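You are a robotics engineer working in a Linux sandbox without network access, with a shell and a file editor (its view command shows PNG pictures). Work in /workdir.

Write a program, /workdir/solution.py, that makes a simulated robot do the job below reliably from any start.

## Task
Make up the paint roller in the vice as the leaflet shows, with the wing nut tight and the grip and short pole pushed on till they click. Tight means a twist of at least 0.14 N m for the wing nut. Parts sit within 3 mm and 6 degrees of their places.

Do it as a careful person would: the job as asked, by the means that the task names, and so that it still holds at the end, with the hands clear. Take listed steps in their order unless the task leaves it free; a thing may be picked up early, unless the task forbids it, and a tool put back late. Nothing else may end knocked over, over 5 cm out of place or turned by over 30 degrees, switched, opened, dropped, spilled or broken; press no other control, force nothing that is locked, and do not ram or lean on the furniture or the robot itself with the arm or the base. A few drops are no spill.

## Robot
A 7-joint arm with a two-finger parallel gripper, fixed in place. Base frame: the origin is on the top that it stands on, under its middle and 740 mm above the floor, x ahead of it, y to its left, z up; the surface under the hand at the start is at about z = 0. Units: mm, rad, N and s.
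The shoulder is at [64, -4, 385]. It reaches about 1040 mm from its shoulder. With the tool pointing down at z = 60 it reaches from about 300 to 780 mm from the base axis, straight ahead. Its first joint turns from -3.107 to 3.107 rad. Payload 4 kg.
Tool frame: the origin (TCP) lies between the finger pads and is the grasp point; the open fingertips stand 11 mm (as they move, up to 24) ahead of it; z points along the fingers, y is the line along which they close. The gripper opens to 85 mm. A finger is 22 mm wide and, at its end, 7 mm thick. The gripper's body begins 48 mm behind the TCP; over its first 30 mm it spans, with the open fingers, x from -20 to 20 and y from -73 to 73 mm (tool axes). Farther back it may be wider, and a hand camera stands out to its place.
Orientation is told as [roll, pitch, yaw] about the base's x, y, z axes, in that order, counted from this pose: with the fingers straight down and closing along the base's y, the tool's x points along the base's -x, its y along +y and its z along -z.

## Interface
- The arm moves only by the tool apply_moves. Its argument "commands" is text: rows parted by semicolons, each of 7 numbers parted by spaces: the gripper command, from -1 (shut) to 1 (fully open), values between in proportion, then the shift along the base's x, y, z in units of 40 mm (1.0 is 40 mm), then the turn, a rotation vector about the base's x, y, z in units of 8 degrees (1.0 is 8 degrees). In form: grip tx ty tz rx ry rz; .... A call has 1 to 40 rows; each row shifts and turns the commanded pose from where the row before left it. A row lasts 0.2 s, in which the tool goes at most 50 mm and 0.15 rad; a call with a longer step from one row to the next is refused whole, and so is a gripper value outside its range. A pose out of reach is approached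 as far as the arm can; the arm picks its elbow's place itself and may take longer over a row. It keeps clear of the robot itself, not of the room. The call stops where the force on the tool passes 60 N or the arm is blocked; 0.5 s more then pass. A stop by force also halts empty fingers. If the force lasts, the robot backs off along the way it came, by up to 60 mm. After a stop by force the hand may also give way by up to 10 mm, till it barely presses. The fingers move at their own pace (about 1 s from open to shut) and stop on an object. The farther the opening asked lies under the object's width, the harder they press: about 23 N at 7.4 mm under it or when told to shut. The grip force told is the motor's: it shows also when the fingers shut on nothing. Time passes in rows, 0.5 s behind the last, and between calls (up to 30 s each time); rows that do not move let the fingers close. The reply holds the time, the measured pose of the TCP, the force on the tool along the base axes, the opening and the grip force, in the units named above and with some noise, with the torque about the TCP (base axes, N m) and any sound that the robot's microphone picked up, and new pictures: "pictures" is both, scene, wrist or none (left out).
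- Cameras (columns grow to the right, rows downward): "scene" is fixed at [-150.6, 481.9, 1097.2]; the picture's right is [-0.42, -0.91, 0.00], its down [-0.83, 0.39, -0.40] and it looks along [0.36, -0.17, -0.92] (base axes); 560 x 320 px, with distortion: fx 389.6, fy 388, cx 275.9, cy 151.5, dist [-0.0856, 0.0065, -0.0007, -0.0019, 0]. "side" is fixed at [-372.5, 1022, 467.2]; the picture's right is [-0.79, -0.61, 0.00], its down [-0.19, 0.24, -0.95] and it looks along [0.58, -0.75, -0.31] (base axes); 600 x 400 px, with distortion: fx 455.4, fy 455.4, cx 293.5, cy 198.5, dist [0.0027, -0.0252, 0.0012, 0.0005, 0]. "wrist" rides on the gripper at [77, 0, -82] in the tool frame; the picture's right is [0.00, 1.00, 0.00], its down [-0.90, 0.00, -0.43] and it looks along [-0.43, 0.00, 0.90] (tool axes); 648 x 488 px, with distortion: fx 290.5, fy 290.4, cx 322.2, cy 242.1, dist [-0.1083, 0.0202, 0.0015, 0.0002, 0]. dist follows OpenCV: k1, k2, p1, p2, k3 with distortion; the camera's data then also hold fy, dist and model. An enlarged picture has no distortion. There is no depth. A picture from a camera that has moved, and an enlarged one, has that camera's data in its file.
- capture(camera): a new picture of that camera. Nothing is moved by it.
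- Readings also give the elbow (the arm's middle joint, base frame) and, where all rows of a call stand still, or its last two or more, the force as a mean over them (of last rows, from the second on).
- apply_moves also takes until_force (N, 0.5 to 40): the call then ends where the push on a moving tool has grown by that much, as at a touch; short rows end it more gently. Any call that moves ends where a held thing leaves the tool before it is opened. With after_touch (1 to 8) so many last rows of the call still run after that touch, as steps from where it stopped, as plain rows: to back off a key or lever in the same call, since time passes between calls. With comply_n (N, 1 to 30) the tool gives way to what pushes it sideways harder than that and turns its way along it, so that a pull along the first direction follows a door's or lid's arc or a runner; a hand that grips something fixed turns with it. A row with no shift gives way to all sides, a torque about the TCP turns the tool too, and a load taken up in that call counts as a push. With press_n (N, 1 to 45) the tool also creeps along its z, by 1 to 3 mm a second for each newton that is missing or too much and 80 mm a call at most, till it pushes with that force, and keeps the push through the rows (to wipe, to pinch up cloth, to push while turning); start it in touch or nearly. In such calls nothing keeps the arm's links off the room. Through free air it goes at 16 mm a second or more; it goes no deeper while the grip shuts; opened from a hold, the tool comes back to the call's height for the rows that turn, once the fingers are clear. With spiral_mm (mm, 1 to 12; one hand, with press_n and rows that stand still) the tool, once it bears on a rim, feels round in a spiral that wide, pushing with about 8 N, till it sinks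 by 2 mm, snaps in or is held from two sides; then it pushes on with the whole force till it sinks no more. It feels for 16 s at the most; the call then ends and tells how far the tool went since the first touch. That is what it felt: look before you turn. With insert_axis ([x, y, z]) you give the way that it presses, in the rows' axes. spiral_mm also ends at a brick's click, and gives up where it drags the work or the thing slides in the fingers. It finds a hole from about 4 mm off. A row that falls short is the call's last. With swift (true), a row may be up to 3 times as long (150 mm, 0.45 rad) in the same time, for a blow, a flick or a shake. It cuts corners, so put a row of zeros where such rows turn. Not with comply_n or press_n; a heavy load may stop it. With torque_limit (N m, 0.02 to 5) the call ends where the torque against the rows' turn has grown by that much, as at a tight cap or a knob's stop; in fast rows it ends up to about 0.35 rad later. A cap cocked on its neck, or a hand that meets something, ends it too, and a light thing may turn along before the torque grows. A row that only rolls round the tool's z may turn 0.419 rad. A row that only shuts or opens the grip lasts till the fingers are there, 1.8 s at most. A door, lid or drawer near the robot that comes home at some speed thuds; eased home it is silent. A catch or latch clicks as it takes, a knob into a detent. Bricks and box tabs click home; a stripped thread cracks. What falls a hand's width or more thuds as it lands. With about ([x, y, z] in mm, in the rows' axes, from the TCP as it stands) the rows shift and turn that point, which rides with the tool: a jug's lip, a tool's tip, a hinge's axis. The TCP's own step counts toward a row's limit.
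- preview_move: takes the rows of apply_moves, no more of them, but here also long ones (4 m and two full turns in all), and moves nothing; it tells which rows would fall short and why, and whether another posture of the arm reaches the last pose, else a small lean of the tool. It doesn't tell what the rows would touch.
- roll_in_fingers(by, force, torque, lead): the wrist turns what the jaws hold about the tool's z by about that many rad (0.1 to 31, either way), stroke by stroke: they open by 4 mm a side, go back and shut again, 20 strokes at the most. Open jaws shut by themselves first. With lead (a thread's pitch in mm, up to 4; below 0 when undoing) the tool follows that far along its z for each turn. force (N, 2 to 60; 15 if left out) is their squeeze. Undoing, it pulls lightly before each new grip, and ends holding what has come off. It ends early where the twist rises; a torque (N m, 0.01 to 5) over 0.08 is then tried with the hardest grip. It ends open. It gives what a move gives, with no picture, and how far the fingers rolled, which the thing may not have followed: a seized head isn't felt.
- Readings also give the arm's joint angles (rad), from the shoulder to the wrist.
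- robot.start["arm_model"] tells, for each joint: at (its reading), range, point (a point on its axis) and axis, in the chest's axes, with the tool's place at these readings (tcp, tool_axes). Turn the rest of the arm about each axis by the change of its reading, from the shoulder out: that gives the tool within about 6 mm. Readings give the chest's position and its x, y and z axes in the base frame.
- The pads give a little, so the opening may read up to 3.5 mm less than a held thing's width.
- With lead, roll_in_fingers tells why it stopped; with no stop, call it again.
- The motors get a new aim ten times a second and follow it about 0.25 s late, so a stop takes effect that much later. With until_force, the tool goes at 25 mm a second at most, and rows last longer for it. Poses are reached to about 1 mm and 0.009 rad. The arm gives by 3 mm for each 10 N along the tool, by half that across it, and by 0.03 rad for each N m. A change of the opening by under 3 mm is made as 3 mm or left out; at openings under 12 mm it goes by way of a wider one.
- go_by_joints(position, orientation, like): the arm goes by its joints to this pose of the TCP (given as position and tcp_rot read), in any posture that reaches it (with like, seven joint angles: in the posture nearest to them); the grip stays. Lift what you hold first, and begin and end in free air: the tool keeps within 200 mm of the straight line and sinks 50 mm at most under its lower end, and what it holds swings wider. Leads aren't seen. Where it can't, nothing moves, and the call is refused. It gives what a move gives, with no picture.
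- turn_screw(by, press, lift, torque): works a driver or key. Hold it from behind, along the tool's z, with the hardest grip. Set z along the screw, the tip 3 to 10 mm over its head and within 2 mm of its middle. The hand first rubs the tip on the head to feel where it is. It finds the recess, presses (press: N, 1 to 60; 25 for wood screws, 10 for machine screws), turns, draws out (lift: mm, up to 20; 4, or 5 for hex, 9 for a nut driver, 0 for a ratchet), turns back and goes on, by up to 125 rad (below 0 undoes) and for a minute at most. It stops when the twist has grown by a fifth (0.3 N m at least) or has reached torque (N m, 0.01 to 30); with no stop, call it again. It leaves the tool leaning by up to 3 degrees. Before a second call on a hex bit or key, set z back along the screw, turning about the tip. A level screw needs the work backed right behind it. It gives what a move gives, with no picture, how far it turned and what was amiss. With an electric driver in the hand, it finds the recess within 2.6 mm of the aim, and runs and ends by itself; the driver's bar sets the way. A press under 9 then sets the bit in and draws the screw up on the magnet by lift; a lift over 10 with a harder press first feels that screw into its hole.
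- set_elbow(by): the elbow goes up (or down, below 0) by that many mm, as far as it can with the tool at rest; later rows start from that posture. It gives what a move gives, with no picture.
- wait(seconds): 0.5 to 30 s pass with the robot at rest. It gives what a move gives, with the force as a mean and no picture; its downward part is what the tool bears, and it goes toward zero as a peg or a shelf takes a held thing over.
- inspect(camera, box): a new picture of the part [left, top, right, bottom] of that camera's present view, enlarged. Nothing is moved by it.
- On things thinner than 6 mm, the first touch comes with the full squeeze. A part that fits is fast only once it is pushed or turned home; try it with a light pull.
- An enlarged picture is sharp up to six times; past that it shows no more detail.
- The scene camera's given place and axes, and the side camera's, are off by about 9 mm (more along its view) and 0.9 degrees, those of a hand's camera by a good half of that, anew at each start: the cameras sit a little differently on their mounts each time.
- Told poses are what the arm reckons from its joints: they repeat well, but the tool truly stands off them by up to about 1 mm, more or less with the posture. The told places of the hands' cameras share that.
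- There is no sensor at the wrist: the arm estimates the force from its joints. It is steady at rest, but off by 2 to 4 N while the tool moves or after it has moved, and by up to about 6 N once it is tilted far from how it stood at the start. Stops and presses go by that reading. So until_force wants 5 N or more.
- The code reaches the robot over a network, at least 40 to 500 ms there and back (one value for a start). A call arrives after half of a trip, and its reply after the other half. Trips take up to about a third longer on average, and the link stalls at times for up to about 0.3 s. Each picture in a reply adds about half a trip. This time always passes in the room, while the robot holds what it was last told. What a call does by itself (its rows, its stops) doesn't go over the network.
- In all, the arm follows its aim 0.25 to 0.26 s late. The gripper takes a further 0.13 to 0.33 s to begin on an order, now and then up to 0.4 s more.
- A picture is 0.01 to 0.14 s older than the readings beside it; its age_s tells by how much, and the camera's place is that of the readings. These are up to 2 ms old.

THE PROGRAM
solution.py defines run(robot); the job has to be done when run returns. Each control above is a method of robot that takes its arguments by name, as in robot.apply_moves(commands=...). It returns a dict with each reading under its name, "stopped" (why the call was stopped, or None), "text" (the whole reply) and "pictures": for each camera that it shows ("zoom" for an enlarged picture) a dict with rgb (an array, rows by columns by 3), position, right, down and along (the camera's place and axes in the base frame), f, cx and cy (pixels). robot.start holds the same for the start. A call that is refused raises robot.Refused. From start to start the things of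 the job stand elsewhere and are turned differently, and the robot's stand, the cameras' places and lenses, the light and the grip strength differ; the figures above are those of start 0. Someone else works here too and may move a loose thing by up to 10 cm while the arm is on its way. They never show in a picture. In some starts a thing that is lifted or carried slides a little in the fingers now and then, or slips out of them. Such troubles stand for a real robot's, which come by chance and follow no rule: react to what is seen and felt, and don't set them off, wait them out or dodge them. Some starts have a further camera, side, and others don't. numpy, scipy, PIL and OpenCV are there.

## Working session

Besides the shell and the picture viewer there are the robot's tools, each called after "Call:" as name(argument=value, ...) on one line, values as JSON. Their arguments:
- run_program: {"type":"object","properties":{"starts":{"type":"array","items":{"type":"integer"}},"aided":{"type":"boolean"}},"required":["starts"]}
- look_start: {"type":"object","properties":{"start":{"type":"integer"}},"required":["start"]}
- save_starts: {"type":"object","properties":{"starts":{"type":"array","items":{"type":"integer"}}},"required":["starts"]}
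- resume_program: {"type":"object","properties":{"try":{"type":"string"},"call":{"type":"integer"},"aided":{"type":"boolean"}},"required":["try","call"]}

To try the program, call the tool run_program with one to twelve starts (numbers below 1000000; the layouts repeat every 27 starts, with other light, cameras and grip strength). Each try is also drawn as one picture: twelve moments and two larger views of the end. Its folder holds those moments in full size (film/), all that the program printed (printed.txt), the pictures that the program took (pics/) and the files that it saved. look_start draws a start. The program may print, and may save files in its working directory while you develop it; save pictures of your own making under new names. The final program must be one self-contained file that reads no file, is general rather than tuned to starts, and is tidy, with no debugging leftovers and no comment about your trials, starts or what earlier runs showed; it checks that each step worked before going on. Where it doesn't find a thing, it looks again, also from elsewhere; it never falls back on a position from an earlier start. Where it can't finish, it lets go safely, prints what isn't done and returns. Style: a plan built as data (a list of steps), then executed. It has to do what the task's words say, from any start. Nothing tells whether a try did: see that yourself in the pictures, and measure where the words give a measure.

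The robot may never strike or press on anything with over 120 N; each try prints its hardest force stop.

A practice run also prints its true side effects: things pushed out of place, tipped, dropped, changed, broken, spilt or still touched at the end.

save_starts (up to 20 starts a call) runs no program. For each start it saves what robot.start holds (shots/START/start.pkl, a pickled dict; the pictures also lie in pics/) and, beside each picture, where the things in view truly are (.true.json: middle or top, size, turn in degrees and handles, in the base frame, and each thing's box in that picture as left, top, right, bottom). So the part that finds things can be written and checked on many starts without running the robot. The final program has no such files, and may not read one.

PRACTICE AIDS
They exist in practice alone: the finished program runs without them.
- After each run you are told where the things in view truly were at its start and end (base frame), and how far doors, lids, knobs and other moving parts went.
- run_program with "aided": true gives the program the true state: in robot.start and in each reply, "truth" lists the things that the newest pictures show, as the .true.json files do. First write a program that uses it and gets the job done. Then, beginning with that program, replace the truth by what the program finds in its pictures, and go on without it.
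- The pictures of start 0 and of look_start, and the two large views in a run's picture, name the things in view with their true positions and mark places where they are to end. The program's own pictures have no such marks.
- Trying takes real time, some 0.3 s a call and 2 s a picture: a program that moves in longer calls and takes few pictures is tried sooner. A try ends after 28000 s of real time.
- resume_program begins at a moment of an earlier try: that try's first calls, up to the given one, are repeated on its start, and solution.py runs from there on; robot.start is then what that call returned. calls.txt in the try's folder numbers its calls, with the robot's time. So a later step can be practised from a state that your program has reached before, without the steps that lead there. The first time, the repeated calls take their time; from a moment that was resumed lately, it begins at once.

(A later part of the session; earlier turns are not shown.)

```bash
cd /workdir && cat src/e_sight.py src/f_arm.py
```

```text
# ---------------------------------------------------------------- pictures

class View:
    """A picture with its camera. mount: the camera's shift and turn from its told place, in its own axes."""

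    def __init__(self, picture, mount=np.zeros(6), hand=np.zeros((0, 4))):
        self.rgb, self.hand = np.ascontiguousarray(picture["rgb"], np.uint8), hand
        axes = np.array([picture["right"], picture["down"], picture["along"]], float).T
        self.told = frame_at(picture["position"], Rotation.from_matrix(axes).as_matrix())
        self.lens = np.array([[picture["f"], 0, picture["cx"] - 0.5],
                              [0, picture.get("fy", picture["f"]), picture["cy"] - 0.5], [0, 0, 1]], float)
        self.dist = np.array(picture.get("dist", [0] * 5), float)
        self.remount(mount)
        red, green, blue = cv2.split(np.log(cv2.GaussianBlur(self.rgb.astype(np.float32), (0, 0), 0.7) + 12))
        self.tones = cv2.merge([(red + green + blue) / 3, red - green, green - blue])

    def remount(self, mount):
        self.frame = self.told @ frame_at(mount[:3], turn(mount[3:]))
        self.eye = self.frame[:3, 3]

    def project(self, points):
        """Pixels of points; far outside the picture for what the camera does not face."""
        local = into(self.frame, points)
        x, y = (local[..., k] / np.maximum(local[..., 2], 1e-3) for k in (0, 1))
        k1, k2, p1, p2, k3 = self.dist
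        r2 = np.minimum(x * x + y * y, 4)
        gain = 1 + r2 * (k1 + r2 * (k2 + r2 * k3))
        bent = np.stack([x * gain + 2 * p1 * x * y + p2 * (r2 + 2 * x * x),
                         y * gain + 2 * p2 * x * y + p1 * (r2 + 2 * y * y)], -1)
        return np.where(r2[..., None] < 4, bent * np.diag(self.lens)[:2] + self.lens[:2, 2], -1e4)

    def rays(self, pixels):
        pixels = np.asarray(pixels, float)
        flat = cv2.undistortPointsIter(pixels.reshape(-1, 1, 2), self.lens, self.dist, None, None, (3, 20, 1e-5))
        return unit(np.insert(flat.reshape(pixels.shape), 2, 1, -1) @ self.frame[:3, :3].T)

    def on_level(self, pixels, height):
        rays = self.rays(pixels)
        return self.eye + rays * (height - self.eye[2]) / np.minimum(rays[..., 2:], -1e-3)

    def past_hand(self, rays):
        """Which rays (n x 3) miss the hand."""
        centres = self.hand[:, :3] - self.eye
        reach = rays @ centres.T
        return ~((reach > 0) & (length(centres) ** 2 - reach ** 2 < self.hand[:, 3] ** 2)).any(1)

    def shows(self, points, bodies, caution=0.0):
        """Which points (n x 3) are in the picture, with neither the hand nor a body before them."""
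        pixels = self.project(points)
        shown = ((pixels > 2) & (pixels < vec(*self.rgb.shape[1::-1]) - 3)).all(1)
        shown &= self.past_hand(unit(points - self.eye))
        shown[shown] = ~hidden(self.eye, points[shown], bodies, caution)
        return shown

    def sample(self, image, pixels):
        pixels = pixels.astype(np.float32)
        return cv2.remap(image, pixels[..., 0], pixels[..., 1], cv2.INTER_LINEAR, borderMode=cv2.BORDER_REPLICATE)


def nearest_edges(view, points, directions, reach, tint):
    """Look across model edges for edges in the picture.

    Gives the way across each (in space), how far off the picture's edge lies that way, and how clear it is."""
    across = unit(np.cross(directions, points - view.eye))
    pixels = view.project(points)
    per_mm, along = view.project(points + across) - pixels, view.project(points + directions) - pixels
    pixel = 1 / np.median(length(per_mm))
    reach = max(reach, 2 * pixel)
    step = max(reach / 16, 0.6 * pixel)
    offsets = np.arange(-int(reach / step) - 2, int(reach / step) + 3) * step
    line = pixels[:, None] + offsets[:, None] * per_mm[:, None]
    tones = sum(view.sample(view.tones, line + k * step * along[:, None]) for k in (-2, 0, 2)) / 3
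    change = length((tones[:, 2:] - tones[:, :-2]) * tint)
    before, here, after = change[:, :-2], change[:, 1:-1], change[:, 2:]
    clear = here ** 2 / (here ** 2 + 0.05 ** 2) * ((here >= before) & (here > after))
    best = (np.arange(len(points)),
            np.argmax(clear * here ** 0.3 * np.exp(-2 * (offsets[2:-2] / reach) ** 2), 1))
    fine = 0.5 * (before - after)[best] / np.minimum((before + after - 2 * here)[best], -1e-6)
    return across, offsets[2:-2][best[1]] + step * np.clip(fine, -1, 1), clear[best], reach


def fit(body, views, loose, reaches, others=(), about=None, tint=(0.5, 1.5, 1.5)):
    """Move a body till its edges lie on those of the pictures; gives it and the share of edges found.

    loose: how far it may well be shifted along, and turned about, the axes of the frame `about` (if left out: the
    base's axes through its middle). reaches: how far to look, round by round."""
    about = frame_at(body.middle) if about is None else about
    start, loose, moved = inverse(about) @ body.frame, vec(*loose), np.zeros(6)
    axes, pivot = about[:3, :3], about[:3, 3]
    for reach in reaches:
        rows, gaps, weights, scales = [], [], [], []
        for view in views:
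            points, directions = body.edges(view.eye)
            shown = view.shows(points, [body, *others])
            if shown.sum() > 5:
                across, gap, clear, scale = nearest_edges(view, points[shown], directions[shown], reach, tint)
                levers = np.cross(points[shown] - pivot, across)
                rows.append(np.c_[across @ axes, levers @ axes] * loose)
                gaps.append(gap), weights.append(clear), scales.append(0 * gap + scale / 3)
        if not rows:
            return body, 0.0
        rows, gaps, weights, scales = map(np.concatenate, (rows, gaps, weights, scales))
        change = np.zeros(6)
        for _ in range(5):
            trust = weights / (scales ** 2 + (gaps - rows @ change) ** 2) * 100 / max(len(gaps), 100)
            change = np.linalg.solve((rows.T * trust) @ rows + np.eye(6), (rows.T * trust) @ gaps - moved)
        moved = moved + change
        shift, twist = (moved * loose).reshape(2, 3)
        body = body.at(about @ frame_at(shift, turn(twist)) @ start)
    return body, float(np.mean(weights * np.exp(-0.5 * ((gaps - rows @ change) / scales) ** 2)))


# ---------------------------------------------------------------- the arm

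ROOMY = 25.0
JOINT_WEIGHTS = vec(1.5, 1.5, 1, 1, 0.7, 0.7, 0.4)
COLUMN = Body((rod((60, 0, 0), (60, 0, 440), 58),), frame=np.eye(4))
STAND = Body((box((-112, 112), (-132, 222), (0, 102)), rod((-60, 175, 0), (-50, 180, 860), 50),
              box((-115, 55), (110, 260), (800, 950))), frame=np.eye(4))


def gaps(points, radii, bodies):
    """For each set of balls (n x m x 3, with m radii): the least gap to the bodies, ROOMY at most."""
    least = np.full(len(points), ROOMY)
    for group in (radii < 12, radii >= 12):
        if group.any():
            chosen = points[:, group]
            for body in bodies:
                distance = body.distance(chosen.reshape(-1, 3), ROOMY + radii[group].max())
                least = np.minimum(least, (distance.reshape(chosen.shape[:2]) - radii[group]).min(1))
    return least


def skin(body):
    """Points all over a body, as balls without size."""
    eyes = out_of(body.frame, [5000 * heading(angle) for angle in around(3)])
    coarse = replace(body, step=9.0)
    return np.insert(np.unique(np.concatenate([coarse.edges(eye)[0] for eye in eyes]).round(1), axis=0), 3, 0, 1)


@dataclass(frozen=True, eq=False)
class Route:
    """A way (frames of the tool, with straight moves between them) and the posture to begin it in."""
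    cost: float
    way: np.ndarray
    posture: np.ndarray


class Arm:
    """Moves the arm, clear of the bodies in `things` (name: body)."""

    def __init__(self, robot, things):
        self.robot, self.things, self.kinematics = robot, things, Kinematics(robot.start)
        self.reply, self.opening, self.load, self.heard = robot.start, 85.0, None, ""
        self.aim = self.measured

    @property
    def measured(self):
        return frame_at(self.reply["position"], Rotation.from_euler("xyz", self.reply["tcp_rot"]).as_matrix() @ TOOL_DOWN)

    @property
    def joints(self):
        return np.array(self.reply["joint angles"], float)

    @property
    def width(self):
        return float(self.reply["grip_width"])

    @property
    def force(self):
        return np.array(self.reply.get("mean force", self.reply["contact_force"]), float)

    def bodies(self, skip=()):
        return [COLUMN, STAND] + [body for name, body in self.things.items() if name not in skip]

    def balls(self):
        """The hand as it is now, with what it holds, in the tool's frame."""
        return np.r_[hand_balls(self.width), skin(self.load)] if self.load else hand_balls(self.width)

    def hand_gap(self, frames, balls, skip=()):
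        """The gap left round balls that ride on the tool, at each frame; below 0 where they hit the top."""
        points = out_of(frames, balls[:, :3])
        above = (points[..., 2] - balls[:, 3]).min(1)
        return np.where(above < -0.2, above, gaps(points, balls[:, 3], self.bodies(skip)))

    def link_gap(self, q):
        """The gap left round the links, for each posture."""
        points, _, tool = self.kinematics.chain(q)
        shoulder, elbow, wrist = points[:, 1], points[:, 3], points[:, 5]
        upper = np.linspace(shoulder, elbow, 9, axis=1)[:, 2:]
        lower = np.concatenate([np.linspace(elbow, wrist, 7, axis=1),
                                np.linspace(wrist, tool[:, :3, 3], 7, axis=1)[:, 1:4]], 1)
        hand = out_of(tool, [(0, 0, -10), (30, 0, -80)])
        folded = length(hand[:, :, None] - upper[:, None]).min((1, 2)) - 135
        return np.min([gaps(upper, np.full(7, 64.0), self.bodies()[1:]), folded, lower[..., 2].min(1) - 60,
                       gaps(lower, np.r_[np.full(7, 58.0), 52, 50, 48], self.bodies())], 0)

    def posture_for(self, way):
        """The best posture in which to begin a way of straight moves, and its cost; None if there is none."""
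        swivel = np.tile([0, 0.3, -0.3, 0.6, -0.6, 0.9, -0.9, 1.25, -1.25], 2)
        first, good = self.kinematics.solve(way[0], swivel, np.repeat([1, -1], 9))
        good &= self.kinematics.room(first) > 0.08
        if not good.any():
            return None
        track, cost, good = [first[good]], np.abs(swivel[good]), good[good]
        for start, end in zip(way, way[1:]):
            for frame in between(start, end, 35, 0.2):
                q, reached = self.kinematics.follow(track[-1], frame)
                good &= reached & (np.abs(q - track[-1]).max(1) < 0.45)
                track.append(q)
        track = np.array(track)
        room = self.kinematics.room(track).min(0)
        gap = self.link_gap(track.reshape(-1, 7)).reshape(len(track), -1).min(0)
        good &= (room > 0.08) & (gap > 0) & (track[..., 3].min(0) > 0.3)
        cost += (0.25 * length((track[0] - self.joints) * JOINT_WEIGHTS) + 4 * np.maximum(0.3 - room, 0)
                 + 1 - gap / ROOMY)
        best = np.argmin(np.where(good, cost, np.inf))
        return (track[0, best], cost[best]) if good[best] else None

    def choose(self, options, slack=1.0):
        """Of options (cost, way), the cheapest route that the arm can follow, or None."""
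        best = None
        for cost, way in sorted(options, key=lambda option: option[0]):
            if best and cost + slack >= best.cost:
                break
            found = self.posture_for(way)
            if found and (not best or cost + found[1] < best.cost):
                best = Route(cost + found[1], np.array(way), found[0])
        return best

    def path_to(self, goal):
        """Postures from here to the goal with free straight joint moves between them."""
        kinematics, balls, ends = self.kinematics, self.balls(), np.array([self.joints, goal])
        end_tools = kinematics.chain(ends)[2]
        end_gaps = np.minimum(self.hand_gap(end_tools, balls), self.link_gap(ends) + 10)

        def free(q):
            tool = kinematics.chain(q)[2]
            apart = length(tool[:, None, :3, 3] - end_tools[:, :3, 3])
            needed = np.minimum((end_gaps - 3 + 0.15 * apart).min(1), 18)
            lowest = (out_of(tool, balls[:, :3])[..., 2] - balls[:, 3]).min(1)
            return (np.minimum(np.minimum(self.hand_gap(tool, balls), self.link_gap(q) + 10), lowest) > needed)

        rng = np.random.default_rng(0)
        raised = [kinematics.follow(ends, shifted(end_tools, rise * UP - back * end_tools[:, :3, 2]), 8)[0]
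                  for rise, back in itertools.product((0, 60, 150, 280), (0, 60, 140))][1:]
        middles = ends[0] + rng.random((120, 1)) * (ends[1] - ends[0])
        middles += rng.normal(size=(120, 7)) * rng.random((120, 1)) * 0.7 - vec(0, 0.3, 0, 0.2, 0, 0, 0)
        nodes = np.concatenate(raised + [middles])
        nodes = np.r_[ends, nodes[(kinematics.room(nodes) > 0.06) & free(nodes)]]
        costs, checked = length((nodes[:, None] - nodes) * JOINT_WEIGHTS) + 0.2, set()
        for _ in range(600):
            total, before = dijkstra(costs, indices=1, return_predecessors=True)
            if not np.isfinite(total[0]):
                break
            path = [0]
            while path[-1] != 1:
                path.append(before[path[-1]])
            for a, b in set(zip(path, path[1:])) - checked:
                if not free(np.linspace(nodes[a], nodes[b], int(costs[a, b] / 0.035))[1:-1]).all():
                    costs[a, b] = costs[b, a] = np.inf
                    break
                checked.add((a, b))
            else:
                return nodes[path]
        raise Failed("there is no free way for the arm")

    def travel(self, route):
        """Go through free air to the beginning of a route."""
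        path = self.path_to(route.posture)
        for start, end in zip(path, path[1:]):
            for q in np.linspace(start, end, 2 + int(np.abs((end - start) * JOINT_WEIGHTS).max() / 0.7))[1:]:
                self.aim = route.way[0] if np.allclose(q, route.posture) else self.kinematics.chain(q[None])[2][0]
                angles = Rotation.from_matrix(self.aim[:3, :3] @ TOOL_DOWN).as_euler("xyz")
                self.call("go_by_joints", position=self.aim[:3, 3].tolist(), orientation=angles.tolist(), like=q.tolist())
                self.expect_arrival()

    def call(self, control, **arguments):
        try:
            self.reply = getattr(self.robot, control)(**arguments)
        except self.robot.Refused as refusal:
            self.aim = self.measured
            raise Failed(f"the robot refused a move: {refusal}") from None
        self.heard += str(self.reply.get("heard", ""))
        if self.ended_early:
            self.aim = self.measured

    @property
    def ended_early(self):
        return bool(self.reply["stopped"]) or "out of reach" in self.reply["text"]

    def expect_arrival(self):
        if self.ended_early:
            raise Failed(f"a move ended early: {self.reply['stopped'] or 'out of reach'}")

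    def rows(self, frames, rest=1, **options):
        """Lead the tool through these frames, one a row, and rest; tells whether nothing stopped it."""
        grip, rows = self.opening / 42.5 - 1, []
        for frame in [*frames, *[frames[-1] if len(frames) else self.aim] * rest]:
            shift, twist = frame[:3, 3] - self.aim[:3, 3], turn_between(self.aim[:3, :3], frame[:3, :3])
            rows.append(" ".join(f"{value:.5f}" for value in (grip, *shift / 40, *np.degrees(twist) / 8)))
            self.aim = frame
        for first in range(0, len(rows), 40):
            self.call("apply_moves", commands="; ".join(rows[first:first + 40]), **options)
            if self.ended_early:
                return False
        return True

    def move(self, frame, step=15.0):
        """Go straight to a frame."""
        self.rows(between(self.aim, frame, step, 0.1))
        self.expect_arrival()

    def steer(self, frame):
        """Go straight to a frame near by, and make up for what the arm misses it by."""
        self.move(frame, 6.0)
        for _ in range(2):
            measured = self.measured
            miss, twist = frame[:3, 3] - measured[:3, 3], turn_between(measured[:3, :3], frame[:3, :3])
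            if 0.35 < length(miss) + 50 * length(twist) < 3:
                self.move(frame_at(self.aim[:3, 3] + 0.7 * miss, turn(0.7 * twist) @ self.aim[:3, :3]))

    def feel(self, frame, force, step):
        """Go straight toward a frame till the push grows by this force; tells whether it got there."""
        return self.rows(between(self.aim, frame, step, 0.05), 2, until_force=force)

    def relax(self):
        """Stop pushing on whatever is in touch."""
        self.rows([self.measured])

    def set_opening(self, opening):
        self.opening = float(np.clip(opening, 0, 85))
        self.rows([])
        self.rows([], 2)
```

```bash
cd /workdir && cat src/g_top.py src/h_eyes.py
```

```text
# ---------------------------------------------------------------- the bench top, as several pictures show it

class Plan:
    """A square grid on a level above the top."""

    def __init__(self, middle, half, cell, height):
        self.cell, self.corner = cell, vec(middle[0] - half, middle[1] - half, height)
        cells = np.arange(int(2 * half / cell))
        self.points = self.place(np.stack(np.meshgrid(cells, cells), -1))

    def place(self, cells):
        return self.corner + np.insert(np.asarray(cells, float), 2, 0, -1) * self.cell

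    def lay(self, view, image, bodies):
        """An image of the view laid on the grid, and the cells that it shows from above, with no body near behind."""
        coarse = self.points[2::5, 2::5]
        coarse = coarse + (coarse - view.eye) * min(self.corner[2], 60) / (view.eye[2] - self.corner[2])
        shown = view.shows(coarse.reshape(-1, 3), bodies, 0.12).reshape(coarse.shape[:2])
        shown &= unit(view.eye - coarse)[..., 2] > 0.6
        shown = cv2.resize(shown.astype(np.float32), self.points.shape[:2]) > 0.99
        return view.sample(image, view.project(self.points)), shown


def off_wood(tones, shown):
    """How far the colour of each cell is from that of most cells."""
    return length(tones[..., 1:] - np.median(tones[shown][:, 1:], 0))


def grain_matches(views, middle, bodies, reach):
    """Marks in the top that two views show: the views' numbers and the rays, in the cameras' axes."""
    plan, half, layers, matches = Plan(middle, 400, 1.25, 0), 8, [], []
    for view in views:
        tones, shown = plan.lay(view, view.tones, bodies)
        wood = shown & (off_wood(cv2.blur(tones, (9, 9)), shown) < 0.12)
        grain = cv2.GaussianBlur(tones[..., 0], (0, 0), 0.8) - cv2.GaussianBlur(tones[..., 0], (0, 0), 3)
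        inner = np.pad(cv2.erode(wood.astype(np.uint8), np.ones((19, 19)))[40:-40, 40:-40], 40)
        layers.append((grain, inner))
    for first, (grain, inner) in enumerate(layers):
        marks = cv2.goodFeaturesToTrack(grain, 70, 0.01, 12, mask=inner, blockSize=7)
        for (x, y), second in itertools.product([] if marks is None else marks[:, 0].astype(int), range(len(views))):
            if second == first or not layers[second][1][y, x]:
                continue
            wide = half + reach
            likeness = cv2.matchTemplate(layers[second][0][y - wide:y + wide + 1, x - wide:x + wide + 1],
                                         grain[y - half:y + half + 1, x - half:x + half + 1], cv2.TM_CCOEFF_NORMED)
            _, best, _, (column, row) = cv2.minMaxLoc(likeness)
            if best < 0.7 or min(column, row) == 0 or max(column, row) == 2 * reach:
                continue
            peak = likeness[row - 1:row + 2, column - 1:column + 2].astype(float)
            mixed = (peak[0, 0] + peak[2, 2] - peak[0, 2] - peak[2, 0]) / 4
            curve = [[np.diff(peak[1], 2)[0], mixed], [mixed, np.diff(peak[:, 1], 2)[0]]]
            if np.linalg.eigvalsh(curve)[1] < -0.03:
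                fine = np.linalg.solve(curve, [peak[1, 0] - peak[1, 2], peak[0, 1] - peak[2, 1]]) / 2
                there = plan.place(vec(x + column, y + row) - reach + fine)
                matches.append((first, second, unit(into(views[first].frame, plan.place((x, y)))),
                                unit(into(views[second].frame, there))))
    if len(matches) < 40:
        raise Failed("the pictures of the top have too little in common")
    return map(np.array, zip(*matches))


def calibrate(views, middle, bodies):
    """How the hand's camera sits on its mount: so that all views agree on the marks in the top."""
    told, scale, values = np.array([view.told for view in views]), vec(1, 1, 1, 2e-3, 2e-3, 2e-3), np.zeros(6)

    def misses(values):
        mount, slack = values[:6] * scale, values[6:].reshape(-1, 6) * scale * 0.3
        frames = told @ frame_at(mount[:3], turn(mount[3:]))
        frames = frames @ frame_at(slack[:, :3], turn(slack[:, 3:])) if len(slack) else frames
        rays = (frames[first, :3, :3] @ first_rays[..., None])[..., 0]
        marks = frames[first, :3, 3] - rays * frames[first, 2:3, 3] / rays[:, 2:]
        seen = (unit(marks - frames[second, :3, 3])[:, None] @ frames[second, :3, :3])[:, 0]
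        return np.r_[500 * (seen - second_rays).ravel(), 0.03 * values[:6], 0.7 * values[6:]]

    for reach, tolerances in ((18, (4.0, 1.0)), (3, (0.4,))):
        first, second, first_rays, second_rays = grain_matches(views, middle, bodies, reach)
        for tolerance in tolerances:
            guess = np.r_[values[:6], np.zeros(6 * len(views) * (tolerance < 1))]
            values = least_squares(misses, guess, loss="cauchy", f_scale=tolerance).x
        for view in views:
            view.remount(values[:6] * scale)
    return values[:6] * scale


def likeness(tones, part):
    return np.max([colour(tones) for colour in part.colours], 0).astype(np.float32)


class Map:
    """The tones of what lies on the top, relative to its wood, level by level, as most of the views show them."""

    def __init__(self, views, bench, fixtures):
        self.views, self.fixtures, self.middle, self.levels = views, fixtures, out_of(bench, (0, -60, 0)), {}
        self.plan = self.plan_at(0)
        cells = self.plan.points
        self.on_top = TOP.at(bench).distance(cells.reshape(-1, 3), 5).reshape(cells.shape[:2]) < 5
        laid = [self.plan.lay(view, view.tones, fixtures) for view in views]
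        self.woods = [np.median(tones[shown & self.on_top], 0) for tones, shown in laid]
        tones, seen = self.merge(0)
        wood = (seen & (length(tones[..., 1:]) < 0.13)).astype(np.float32)
        self.drift = cv2.blur(tones * wood[..., None], (45, 45)) / (cv2.blur(wood, (45, 45))[..., None] + 0.02)

    def plan_at(self, height):
        return Plan(self.middle, 600, 2.0, height)

    def merge(self, height, others=()):
        layers, plan, unseen = [], self.plan_at(height), np.float32(99)
        for view, wood in zip(self.views, self.woods):
            tones, shown = plan.lay(view, view.tones, [*self.fixtures, *others])
            layers.append(np.where((shown & self.on_top)[..., None], tones - wood, unseen))
        layers = np.sort(layers, 0)
        count = (layers < unseen).sum(0, keepdims=True)
        middle = (np.take_along_axis(layers, (count - 1) // 2, 0) + np.take_along_axis(layers, count // 2, 0))[0] / 2
        return middle * (count[0] > 0), count[0, ..., 0] > 0

    def tones(self, height, known):
        """The tones on about this level, with the known bodies left out."""
        height = 20 * int(height / 20) + 10
        if height not in self.levels:
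            tones, seen = self.merge(height)
            self.levels[height] = (tones - self.drift) * seen[..., None]
        return self.levels[height] * self.uncovered(known)[..., None]

    def uncovered(self, known):
        covered = np.zeros(self.on_top.shape, np.uint8)
        for body in known:
            for solid in body.solids:
                cv2.fillConvexPoly(covered, self.shadow(replace(body, solids=(solid,)), self.plan.corner), 1)
        return cv2.dilate(covered, np.ones((5, 5))) == 0

    def shadow(self, body, corner):
        """The cells of the outline of a body, from above."""
        cells = (body.edges(body.frame[:3, 3] + 5000 * UP)[0] - corner)[:, :2] / self.plan.cell
        return cv2.convexHull(cells.round().astype(np.int32))

    def guesses(self, part, known):
        """Where and how a part may lie, best first: (match, body)."""
        found, mark = [], part.mark or part.body
        for rest in part.rests:
            points = skin(mark.at(rest))[:, :3]
            reach, height = length(points[:, :2]).max(), points[:, 2].max() - 3
            alike = likeness(self.tones(height, known), part)
            taller = likeness(self.tones(height + 40, known), part) * (height < 20)
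            half = int(reach / self.plan.cell) + 8
            for angle in around(1 if abs(rest[2, 2]) > 0.9 and not part.winged else 2 * max(8, int(reach / 4))):
                frame, inside = spun(frame_at(), angle) @ rest, np.zeros((2 * half + 1,) * 2, np.float32)
                cv2.fillConvexPoly(inside, self.shadow(mark.at(frame), vec(-1, -1, 0) * half * self.plan.cell), 1)
                border = cv2.dilate(inside, np.ones((13, 13))) - cv2.dilate(inside, np.ones((3, 3)))
                match = (cv2.filter2D(alike - 0.4 * taller, -1, inside / inside.sum())
                         - cv2.filter2D(alike, -1, border / border.sum()))
                for _ in range(8):
                    _, best, _, cell = cv2.minMaxLoc(match)
                    found.append((best, part.body.at(shifted(frame, self.plan.place(cell)))))
                    cv2.circle(match, cell, half, 0, -1)
        return sorted(found, key=lambda guess: -guess[0])

    def clutter(self, known):
        """Whatever else stands on the top, as blocks to keep clear of."""
        tones, seen = self.merge(10, known)
        tints = (tones - self.drift)[..., 1:]
        taken = seen & self.uncovered(known) & ((length(tints) > 0.22) | (tints.sum(-1) < -0.17))
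        taken = cv2.morphologyEx(taken.astype(np.uint8), cv2.MORPH_OPEN, np.ones((5, 5)))
        taken = cv2.morphologyEx(cv2.dilate(taken, np.ones((11, 11))), cv2.MORPH_CLOSE, np.ones((15, 15)))
        outlines = cv2.findContours(taken, cv2.RETR_EXTERNAL, cv2.CHAIN_APPROX_SIMPLE)[0]
        corners = [self.plan.place(cv2.approxPolyDP(outline, 1.5, True)[:, 0]) for outline in outlines]
        return Body(tuple(Slab(outline[:, :2], 0, 70) for outline in corners), frame=np.eye(4))


# ---------------------------------------------------------------- looking with the hand's camera

SIGHT = turn(0.14 * Y)
PAD = [(-10.75, -27), (10.75, -27), (10.75, 6.75), (7.5, 10), (-7.5, 10), (-10.75, 6.75)]
OPEN_PADS = Body(tuple(Slab(PAD, *sorted((side * inner, side * outer)), frame_at(axes=LEVEL))
                       for side in (1, -1) for inner, outer in ((42.5, 43.87), (43.87, 49.24))), 1.5)
PADS_SEEM_NEARER = 0.76


class Eyes:
    """Takes the hand's camera to where it sees a place, and takes pictures."""

    def __init__(self, arm):
        self.arm, self.mount = arm, np.zeros(6)
        self.first = arm.robot.start["pictures"]["wrist"]
        self.places = [inverse(arm.measured) @ View(self.first).told]

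    @property
    def camera(self):
        """The camera's told place in the tool's frame."""
        mean = np.mean(self.places, 0)
        return frame_at(mean[:3, 3], Rotation.from_matrix(mean[:3, :3]).as_matrix())

    def tool_at(self, view):
        return view.told @ inverse(self.camera)

    def view(self, picture):
        balls = hand_balls(self.arm.width)
        balls = balls[balls[:, 2] > -80]
        view = View(picture, self.mount, np.c_[out_of(self.arm.measured, balls[:, :3]), balls[:, 3] + 1])
        self.places.append(inverse(self.arm.measured) @ view.told)
        return view

    def picture(self):
        return self.view(self.arm.robot.capture(camera="wrist")["pictures"]["wrist"])

    def pretend(self, rgb):
        """A view of these pixels from where the camera is now."""
        right, down, along, position = (self.arm.measured @ self.camera)[:3].T
        return View(dict(self.first, rgb=rgb, position=position, right=right, down=down, along=along), self.mount)

    def zoom(self, points, margin=6.0):
        """An enlarged picture of these points and the margin round them."""
        view = self.pretend(self.first["rgb"])
        size = vec(*view.rgb.shape[1::-1])
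        pixels = np.clip(view.project(points), 0, size)
        low, high = pixels.min(0), pixels.max(0)
        border = margin * view.lens[0, 0] / length(points - view.eye).min()
        half = size / 2 * np.clip(((high - low + 2 * border) / size).max(), 1 / 6, 1)
        middle = np.clip((low + high) / 2, half, size - half)
        corners = np.r_[middle - half, middle + half].round().astype(int).tolist()
        return self.view(self.arm.robot.inspect(camera="wrist", box=corners)["pictures"]["zoom"])

    def calibrate(self, views, middle):
        """Find how the camera sits: across its sight from the marks in the top, along it from the open pads."""
        self.mount = calibrate(views, middle, [STAND, COLUMN])
        view, tool = self.pretend(np.mean([view.rgb for view in views], 0)), self.arm.measured
        pads, score = fit(OPEN_PADS.at(tool), [view], (3, 3, 3, 0, 0, 0), (4, 2, 1, 0.7))
        if score > 0.5:
            self.mount[2] -= (pads.frame - tool)[:3, 3] @ view.frame[:3, 2] + PADS_SEEM_NEARER
        for view in views:
            view.remount(self.mount)

    def face(self, target, distance, tilt, side, azimuth=None, wanted=None, skip=()):
        """Look at the target from about this distance, tilt off the vertical and side; azimuth: the tool's own turn.

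        wanted: points that no body but those in skip should hide."""
        arm, camera, options = self.arm, self.camera[:3, 3], []
        azimuths = around(8) + side if azimuth is None else azimuth + vec(0, 0.3, -0.3, 0.8, -0.8, np.pi)
        for farther, steeper, aside in itertools.product((0, 60, 140), (0, -0.25, 0.25), around(8)):
            toward = -UP * np.cos(tilt + steeper) - heading(side + aside) * np.sin(tilt + steeper)
            eye = target - toward * (distance + farther)
            cost = farther / 80 + 4 * abs(steeper) + 3 * abs(wrap(aside)) * np.sin(tilt)
            if wanted is not None:
                cost += 10 * hidden(eye, wanted, arm.bodies((*skip, "unknown", "clutter"))).mean()
            for angle in azimuths:
                axes = axes_from(toward, heading(angle)) @ SIGHT
                turned = 1 + axes[2, 2] if azimuth is None else 2 * abs(wrap(angle - azimuth))
                options.append((cost + turned, [frame_at(eye - axes @ camera, axes)]))
        options.sort(key=lambda option: option[0])
        for first in range(0, len(options), 48):
            batch = options[first:first + 48]
            room = arm.hand_gap(np.array([way[0] for _, way in batch]), arm.balls())
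            found = arm.choose([option for option, gap in zip(batch, room) if gap > 20], 0.6)
            if found:
                arm.travel(found)
                return arm.rows([], 2)
        raise Failed("there is no place to look from")
```

```bash
cd /workdir && cat src/i_scene.py src/j_grasp.py
```

```text
# ---------------------------------------------------------------- finding things

def unknown(height):
    """What may stand anywhere on the top, as long as it has not been seen."""
    return Body((box((-1500, 1500), (-1500, 1500), (0, height)),), frame=np.eye(4))


def blue_spots(views):
    """Places within reach where the views show the blue of the vice, the bluest first."""
    votes, spots = np.zeros((100, 100), np.float32), []
    for view in views:
        red, green = view.tones[..., 1], view.tones[..., 2]
        pixels = np.argwhere((red < -0.1) & (red < 0.7 * green) & (green < 0))[:, ::-1]
        if len(pixels):
            points = view.on_level(pixels, 15)
            points = points[(length(points) < 850) & (STAND.distance(points, 60) > 60)]
            areas = (length(points - view.eye) / view.lens[0, 0]) ** 2
            votes += np.histogram2d(*points.T[:2], 100, [(-1000, 1000)] * 2, weights=areas)[0]
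    for _ in range(3):
        cell = np.unravel_index(cv2.GaussianBlur(votes, (0, 0), 2).argmax(), votes.shape)
        near = np.argwhere(votes > 0)
        near = near[length(near - cell) < 4.5]
        if votes[tuple(near.T)].sum() > 800:
            spots.append(vec(*(np.average(near, 0, votes[tuple(near.T)]) * 20 - 990), 15))
        votes[tuple(near.T)] = 0
    return spots


def best_of(fits):
    return max(fits, key=lambda fitted: fitted[1])


class Scene:
    """Knows where things are; `things` (name: body) is what the arm keeps clear of."""

    def __init__(self, robot):
        self.things = {"unknown": unknown(270)}
        self.arm = Arm(robot, self.things)
        self.eyes = Eyes(self.arm)
        self.bench, self.mounted = None, []

    def named(self, *names):
        return [self.things[name] for name in names if name in self.things]

    def others(self, *skip):
        """The bodies that may hide something."""
        return self.arm.bodies((*skip, "unknown", "clutter", "room"))

    def set_bench(self, bench):
        self.bench = bench
        self.things.update(vice=VICE.at(bench), wire=WIRE.at(bench), room=ROOM.at(bench))

    def find_vice(self):
        places = blue_spots([View(picture) for picture in self.arm.robot.start["pictures"].values()])
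        places += [450 * heading(bearing(self.arm.measured[:3, 3]) + angle) for angle in (0, 0.6, -0.6)]
        clamped = Body(VICE.solids + WIRE.solids, 6.0)
        for place in places:
            self.eyes.face(place, 450, 0.1, bearing(-place))
            for spot in blue_spots([self.eyes.picture()]):
                view = self.eyes.zoom(spot[None], 170)
                body, score = best_of(fit(clamped.at(frame_at(spot * (1, 1, 0), turn(angle * UP)) @ frame_at((0, 40, 0))),
                                          [view], (15, 15, 8, 0, 0, 0.2), (14, 10, 7, 5, 3, 2, 1.5)) for angle in around(24))
                note("vice", spot, body.frame[:3, 3], score)
                if score > 0.37:
                    return self.set_bench(shifted(body.frame, -body.frame[2, 3] * UP))
        raise Failed("the vice is not to be seen")

    def look_over(self, count, spread=(50, 200), turned=0.0):
        """Pictures of the whole top from above, from all sides."""
        views, yaw = [], bearing(self.bench[:, 0])
        for number, angle in enumerate(around(count) + turned):
            target = out_of(self.bench, vec(20, 10, 0) + heading(angle) * (*spread, 0))
            self.eyes.face(target, 480 + 50 * (number % 2), 0.25, yaw + 2 * angle, yaw + angle)
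            views.append(self.eyes.picture())
        return views

    def survey(self):
        """Learn how the camera sits, and where the vice, the leaflet and the loose parts are."""
        views = self.look_over(10)
        self.eyes.calibrate(views, out_of(self.bench, (0, 50, 0)))
        clamped = Body(VICE.solids + WIRE.solids, 6.0)
        body, score = best_of(fit(clamped.at(self.bench @ frame_at(shift)), views, (10, 10, 2, 0, 0, 0.05), (12, 8, 5, 3, 2, 1))
                              for shift in [(0, 0, 0)] + [10 * heading(angle) for angle in around(6)])
        note("bench", body.frame[:3, 3], score, self.eyes.mount)
        if score < 0.33:
            raise Failed("the vice does not show where it was seen first")
        self.set_bench(body.frame)
        face, score = best_of(fit(LEAFLET_FACE.at(self.bench @ frame_at((145, along, 0))), views, (15, 15, 0, 0, 0, 0.04),
                                  (20, 14, 10, 6, 4, 2), tint=(0.2, 1.5, 1.5)) for along in range(-260, -70, 20))
        note("leaflet", into(self.bench, face.frame[:3, 3]), score)
        self.things["leaflet"] = LEAFLET.at(face.frame)
        self.take_stock(views)

    def take_stock(self, views):
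        """Find the loose parts, and what else stands about."""
        loose = [part for part in PARTS if part not in self.mounted]
        for part in loose:
            self.things.pop(part.name, None)
        self.things["unknown"] = unknown(160)
        try:
            top = Map(views, self.bench, [STAND, COLUMN, *self.named("vice", "room", "leaflet")])
            for part in loose:
                self.find(part, top)
            self.things["clutter"] = top.clutter(self.known())
        finally:
            del self.things["unknown"]
        hubs = [hub.name for hub in (LOWER_HUB, UPPER_HUB) if hub in loose and hub.name in self.things]
        self.things.update(zip(hubs, sorted(self.named(*hubs), key=lambda hub: -hub.frame[2, 2])))

    def known(self):
        return [body for name, body in self.things.items() if name not in ("unknown", "clutter", "room")]

    def find(self, part, top):
        """Look closely at the likeliest places for a part, till one shows it."""
        guesses, places, best = top.guesses(part, self.known()), [], (None, 0.0)
        while guesses and len(places) < 10:
            match, guess = guesses[0]
            near = [length((other.middle - guess.middle)[:2]) < (100 if part.mark else 22) for _, other in guesses]
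            rivals = [other for (alike, other), close in zip(guesses, near) if close and alike > 0.6 * match][:32]
            guesses = [other for other, close in zip(guesses, near) if not close]
            if match > 0.25:
                score = best_of(fit(rival, top.views, (5, 5, 0, 0, 0, 0.1), (8, 5, 3), top.fixtures) for rival in rivals[:3])[1]
                places.append((match + score - length(guess.middle - self.bench[:3, 3]) / 2500, rivals))
        for _, rivals in sorted(places, key=lambda place: -place[0])[:6]:
            best = best_of([best, self.examine(part, rivals)])
            if best[1] > 0.42:
                break
        if best[1] > 0.33:
            self.things[part.name] = best[0]
            if part.cradles and best[0].middle[2] > 24 and abs(best[0].frame[2, 2]) < 0.05:
                self.things.setdefault(part.name + " cradles", cradles_at(part.cradles).at(best[0].frame))

    def examine(self, part, rivals):
        """The rival that fits best in enlarged pictures from two sides, and how well."""
        points, views = np.concatenate([skin(rival)[::4, :3] for rival in rivals[:6]]), []
        middle, axis = points.mean(0), rivals[0].frame[:3, 2]
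        side = bearing(np.cross(axis, UP)) if part.cradles else bearing(-middle) + np.pi / 2
        for aside in (0, np.pi):
            try:
                self.eyes.face(middle, 330, 0.3, side + aside, wanted=points[::1 + len(points) // 30])
            except Failed:
                continue
            views.append(self.eyes.zoom(points, 14))
            fits = [fit(rival, views, (6, 6, 0, 0, 0, 0.15), (10, 7, 4, 2.5, 1.5, 1), self.others()) for rival in rivals]
            if best_of(fits)[1] < 0.2:
                break
        if not views:
            return None, 0.0
        body = best_of(fits)[0]
        slides = (0, -7, 7, -14, 14) if part.cradles else (0,)
        body, score = best_of(fit(body.at(body.frame @ frame_at(slide * UP)), views, (4, 4, 0, 0, 0, 0.1),
                                  (6, 4, 2.5, 1.5, 1), self.others()) for slide in slides)
        note("examine", part.name, body.middle, body.frame[:3, 2], score, sorted(round(f[1], 2) for f in fits)[::-1][:6])
        show(views, body)
        return body, score

    def measure_wire(self):
        """Fix the axle and the shank in close pictures from several sides."""
        views, yaw = [], bearing(self.bench[:, 0])
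        tip = out_of(self.bench, [(0, 0, AXLE_TIP - back) for back in (0, 15, 30)])
        shank = out_of(self.bench, [(0, -along, SHANK_HEIGHT) for along in (100, 125, SHANK_TIP)])
        for points, tilt, side in ((tip, 0.7, 1.0), (tip, 0.7, 3.1), (tip, 0.7, 5.2), (shank, 0.6, np.pi), (shank, 0.5, 0)):
            self.eyes.face(points.mean(0), 170, tilt, yaw + side, wanted=points, skip=["wire"])
            views.append(self.eyes.zoom(points, 10))
        rods, score = fit(Body((AXLE, SHANK), 1.5, self.bench), views, (2, 2, 1.5, 0.002, 0.002, 0.01), (3, 2, 1, 0.7, 0.5),
                          self.others("wire"))
        note("wire", rods.frame[:3, 3], out_of(rods.frame, (0, 0, AXLE_TIP)), out_of(rods.frame, (0, -SHANK_TIP, 148)), score)
        show(views, rods)
        if score < 0.3:
            raise Failed("the roller's wire does not show where it should be")
        self.set_bench(rods.frame)

    def confirm(self, part):
        """Look from where the hand is whether a part still lies where it was seen; gives the move from there to here."""
        body = self.things[part.name]
        view = self.eyes.zoom(skin(body)[:, :3], 10)
        found, score = fit(body, [view], (3, 3, 0.3, 0, 0, 0.05), (6, 4, 2.5, 1.5, 1), self.others(part.name))
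        note("confirm", part.name, found.middle, found.middle - body.middle, score)
        show([view], found)
        if score < 0.3 or length(found.middle - body.middle) > 5:
            del self.things[part.name]
            raise Failed(f"the {part.name} is no longer where it was seen")
        return found.frame @ inverse(body.frame)

    def at_seat(self, part):
        """Look for a part on its rod; gives it and how far it is from its seat, or None."""
        seat, out = self.bench @ part.seat, self.bench[:3, :3] @ part.out
        points, others = skin(part.body.at(seat))[:, :3], self.others(part.name)
        tilt, side = (0.2, bearing(self.bench[:, 0]) + np.pi) if part.clicks else (0.9, bearing(-seat[:3, 3]) + 1.0)
        self.eyes.face(points.mean(0), 160 + 0.6 * np.ptp(points, axis=0).max(), tilt, side,
                       wanted=points[::1 + len(points) // 30], skip=[part.name])
        view = self.eyes.zoom(points, 16)
        starts = itertools.product((-6, 0, 6, 12) if part.winged else (0, 7, 14, 21), around(24)[:12] if part.winged else [0])
        fits = [fit(part.body.at(spun(shifted(seat, off * out), angle)), [view], (1, 1, 3, 0.01, 0.01, 0.15), (5, 3, 2, 1.2, 1),
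                    others, shifted(seat, part.body.at(seat).middle - seat[:3, 3])) for off, angle in starts]
        body, score = best_of(fits)
        note("seat", part.name, into(seat, body.frame[:3, 3]), body.frame[:3, 2], score, [round(f[1], 2) for f in fits][:12])
        show([view], body)
        return (body, (body.frame[:3, 3] - seat[:3, 3]) @ out) if score > 0.3 else None


# ---------------------------------------------------------------- planning how to hold and to mount a part

CLEAR = 1.2
WIDER = 12.0
LEAD_IN = 20.0


@dataclass(frozen=True, eq=False)
class Grasp:
    """The tool's frame in the part's frame, and the part's width between the pads."""
    tool: np.ndarray
    width: float
    cost: float


def grasps(hold, axes, bodies):
    """Places for the pads on a hold, with the tool at these axes and clear of the bodies; best first."""
    tip, balls = fingertip(hold.width), hand_balls(hold.width + 3)
    across, depth = np.array(list(itertools.product((0, 2, -2, 4, -4, 6, -6, 8, -8), (2, 3, 4, 5, 6, 8, 10, 13, 16)))).T
    middles = np.stack([across, 0 * depth, tip - depth], 1)
    line = middles[:, None] + np.linspace(-0.5, 0.5, 25)[:, None] * (hold.end - hold.start) * axes[2]
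    inside = np.minimum(11 - np.abs(line[..., 0]), 18.5 - np.abs(line[..., 2] - tip + 18.5))
    covered = np.clip(inside / 2.5, 0, 1).mean(1) * (hold.end - hold.start)
    costs = hold.cost + 8 / np.maximum(covered, 0.1) + 0.03 * np.abs(across) + 0.02 * np.abs(depth - 13)
    tools = frame_at((hold.start + hold.end) / 2 * UP - middles @ axes.T, axes)
    good = (covered > 2.5) & (gaps(out_of(tools, balls[:, :3]), balls[:, 3], bodies) > 0.85)
    return [Grasp(tools[k], hold.width, costs[k]) for k in np.argsort(costs) if good[k]]


def tilt_cost(tools):
    """Tools that point down and close level are liked best."""
    return 2 * (1 + tools[..., 2, 2]) + 4 * tools[..., 2, 1] ** 2


def tight_cost(room):
    return 0.08 * np.maximum(5 - room, 0) ** 2


class Planner:
    """Finds routes for the hand."""

    def __init__(self, scene):
        self.scene, self.arm = scene, scene.arm

    def room_along(self, starts, ends, opening):
        """The gaps round the hand, step by step, along straight ways of about one length."""
        count = 2 + int(length(ends[0, :3, 3] - starts[0, :3, 3]) / 8)
        frames = np.linspace(starts, ends, count, axis=1).reshape(-1, 4, 4)
        return self.arm.hand_gap(frames, hand_balls(opening)).reshape(-1, count)

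    def holdings(self, part):
        """The grasps that the top leaves free: (least cost, grasp, the tool's frames for it)."""
        lying_at, seat = self.scene.things[part.name].frame, inverse(self.scene.bench @ part.seat)
        near = [part.body.at(np.eye(4))] + [body.at(seat @ body.frame)
                                            for body in self.scene.named(*(other.name for other in self.scene.mounted))]
        frames = [lying_at] + ([] if part.reverse is None else [lying_at @ part.reverse])
        frames = np.concatenate([spun(frame, around(2 if part.winged else 36)) for frame in frames])
        for hold, lean in itertools.product(part.holds, around(36)):
            axes, balls = turn(np.pi / 2 * UP) @ turn(lean * Y) @ TOOL_DOWN, hand_balls(hold.width)
            rises = frames[:, 2, :3] @ axes
            left = frames[(rises[:, 2] < -0.45) & (np.abs(rises[:, 1]) < 0.55)]
            for grasp in grasps(hold, axes, near) if len(left) else []:
                tools = left @ grasp.tool
                free = (out_of(tools, balls[:, :3])[..., 2] - balls[:, 3]).min(1) > CLEAR
                if free.any():
                    yield grasp.cost + tilt_cost(tools[free]).min(), grasp, tools[free]
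                left = left[~free]

    def reaching(self, grasp, tools, costs=0.0):
        """The best route down to one of these frames and up again: above, there, lifted."""
        sides = tools[:, :3, 1]
        ways = np.stack([shifted(tools, 55 * unit(UP - sides * sides[:, 2:])), tools, shifted(tools, 60 * UP)], 1)
        room = self.room_along(ways[:, 0], tools, grasp.width + WIDER).min(1)
        costs = costs + grasp.cost + tilt_cost(tools) + tight_cost(room)
        return self.arm.choose(zip(costs[room > 0], ways[room > 0]))

    def mounting(self, part, grasp):
        """The best route that brings a held part onto its rod: before the rod, home or as near as can be, away."""
        out, lead = self.scene.bench[:3, :3] @ part.out, part.run + LEAD_IN
        homes = spun(self.scene.bench @ part.seat, around(24)) @ grasp.tool
        starts, opening, needed = shifted(homes, lead * out), grasp.width + WIDER, 4.0 if part.slide else 0.0
        room = np.minimum.accumulate(self.room_along(starts, homes, opening), 1)
        reached = (room > needed).sum(1) - 1
        short = lead * (1 - reached / (room.shape[1] - 1))
        ends = shifted(homes, short[:, None] * out)
        ways = np.stack([starts, ends, shifted(ends, -80 * ends[:, :3, 2])], 1)
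        least = np.minimum(room[np.arange(len(room)), reached], self.room_along(ends, ways[:, 2], opening).min(1))
        costs = tilt_cost(homes) + tight_cost(least) + 0.05 * short
        good = (least > needed) & (short <= part.slide)
        return self.arm.choose(zip(costs[good], ways[good]))

    def fetching(self, part, dearest):
        """The best grasp for taking a part and mounting it, and the route to take it by.

        Where mounting costs more than `dearest`, the part is to be put down and taken anew."""
        best, least = None, np.inf
        for floor, grasp, tools in sorted(self.holdings(part), key=lambda holding: holding[0]):
            seated = 0.7 + tilt_cost(spun(self.scene.bench @ part.seat, around(24)) @ grasp.tool).min()
            taking = floor + seated + 0.7 < least and self.reaching(grasp, tools)
            if taking and taking.cost + seated < least:
                mounting = self.mounting(part, grasp)
                cost = taking.cost + (mounting.cost if mounting and mounting.cost < dearest else dearest + 3)
                if cost < least:
                    best, least = (grasp, taking), cost
        if not best:
            raise Failed(f"the hand cannot get at the {part.name}")
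        return best

    def putting_down(self, part, grasp, was):
        """The best route to put a held part down as it lay before: in its cradles, or on a free spot."""
        if part.name + " cradles" in self.scene.things and was[2, 3] > 24:
            return self.reaching(grasp, was[None] @ grasp.tool)
        spots = out_of(self.scene.bench, [(x, y, 0) for x in range(-260, 120, 30) for y in range(-300, 260, 30)])
        room = np.min([body.distance(spots + 12 * UP, 150) for body in self.arm.bodies()] + [np.full(len(spots), 150)], 0)
        costs = np.abs(length(spots) - 520) / 150 - room / 25
        best = np.argsort(costs)[:5]
        resting = frame_at(axes=turn(np.outer(around(12), UP))) @ shifted(was, -part.body.at(was).middle * (1, 1, 0))
        tools = np.concatenate([shifted(resting, spot) @ grasp.tool for spot in spots[best]])
        return self.reaching(grasp, tools, np.repeat(costs[best], len(resting)))
```

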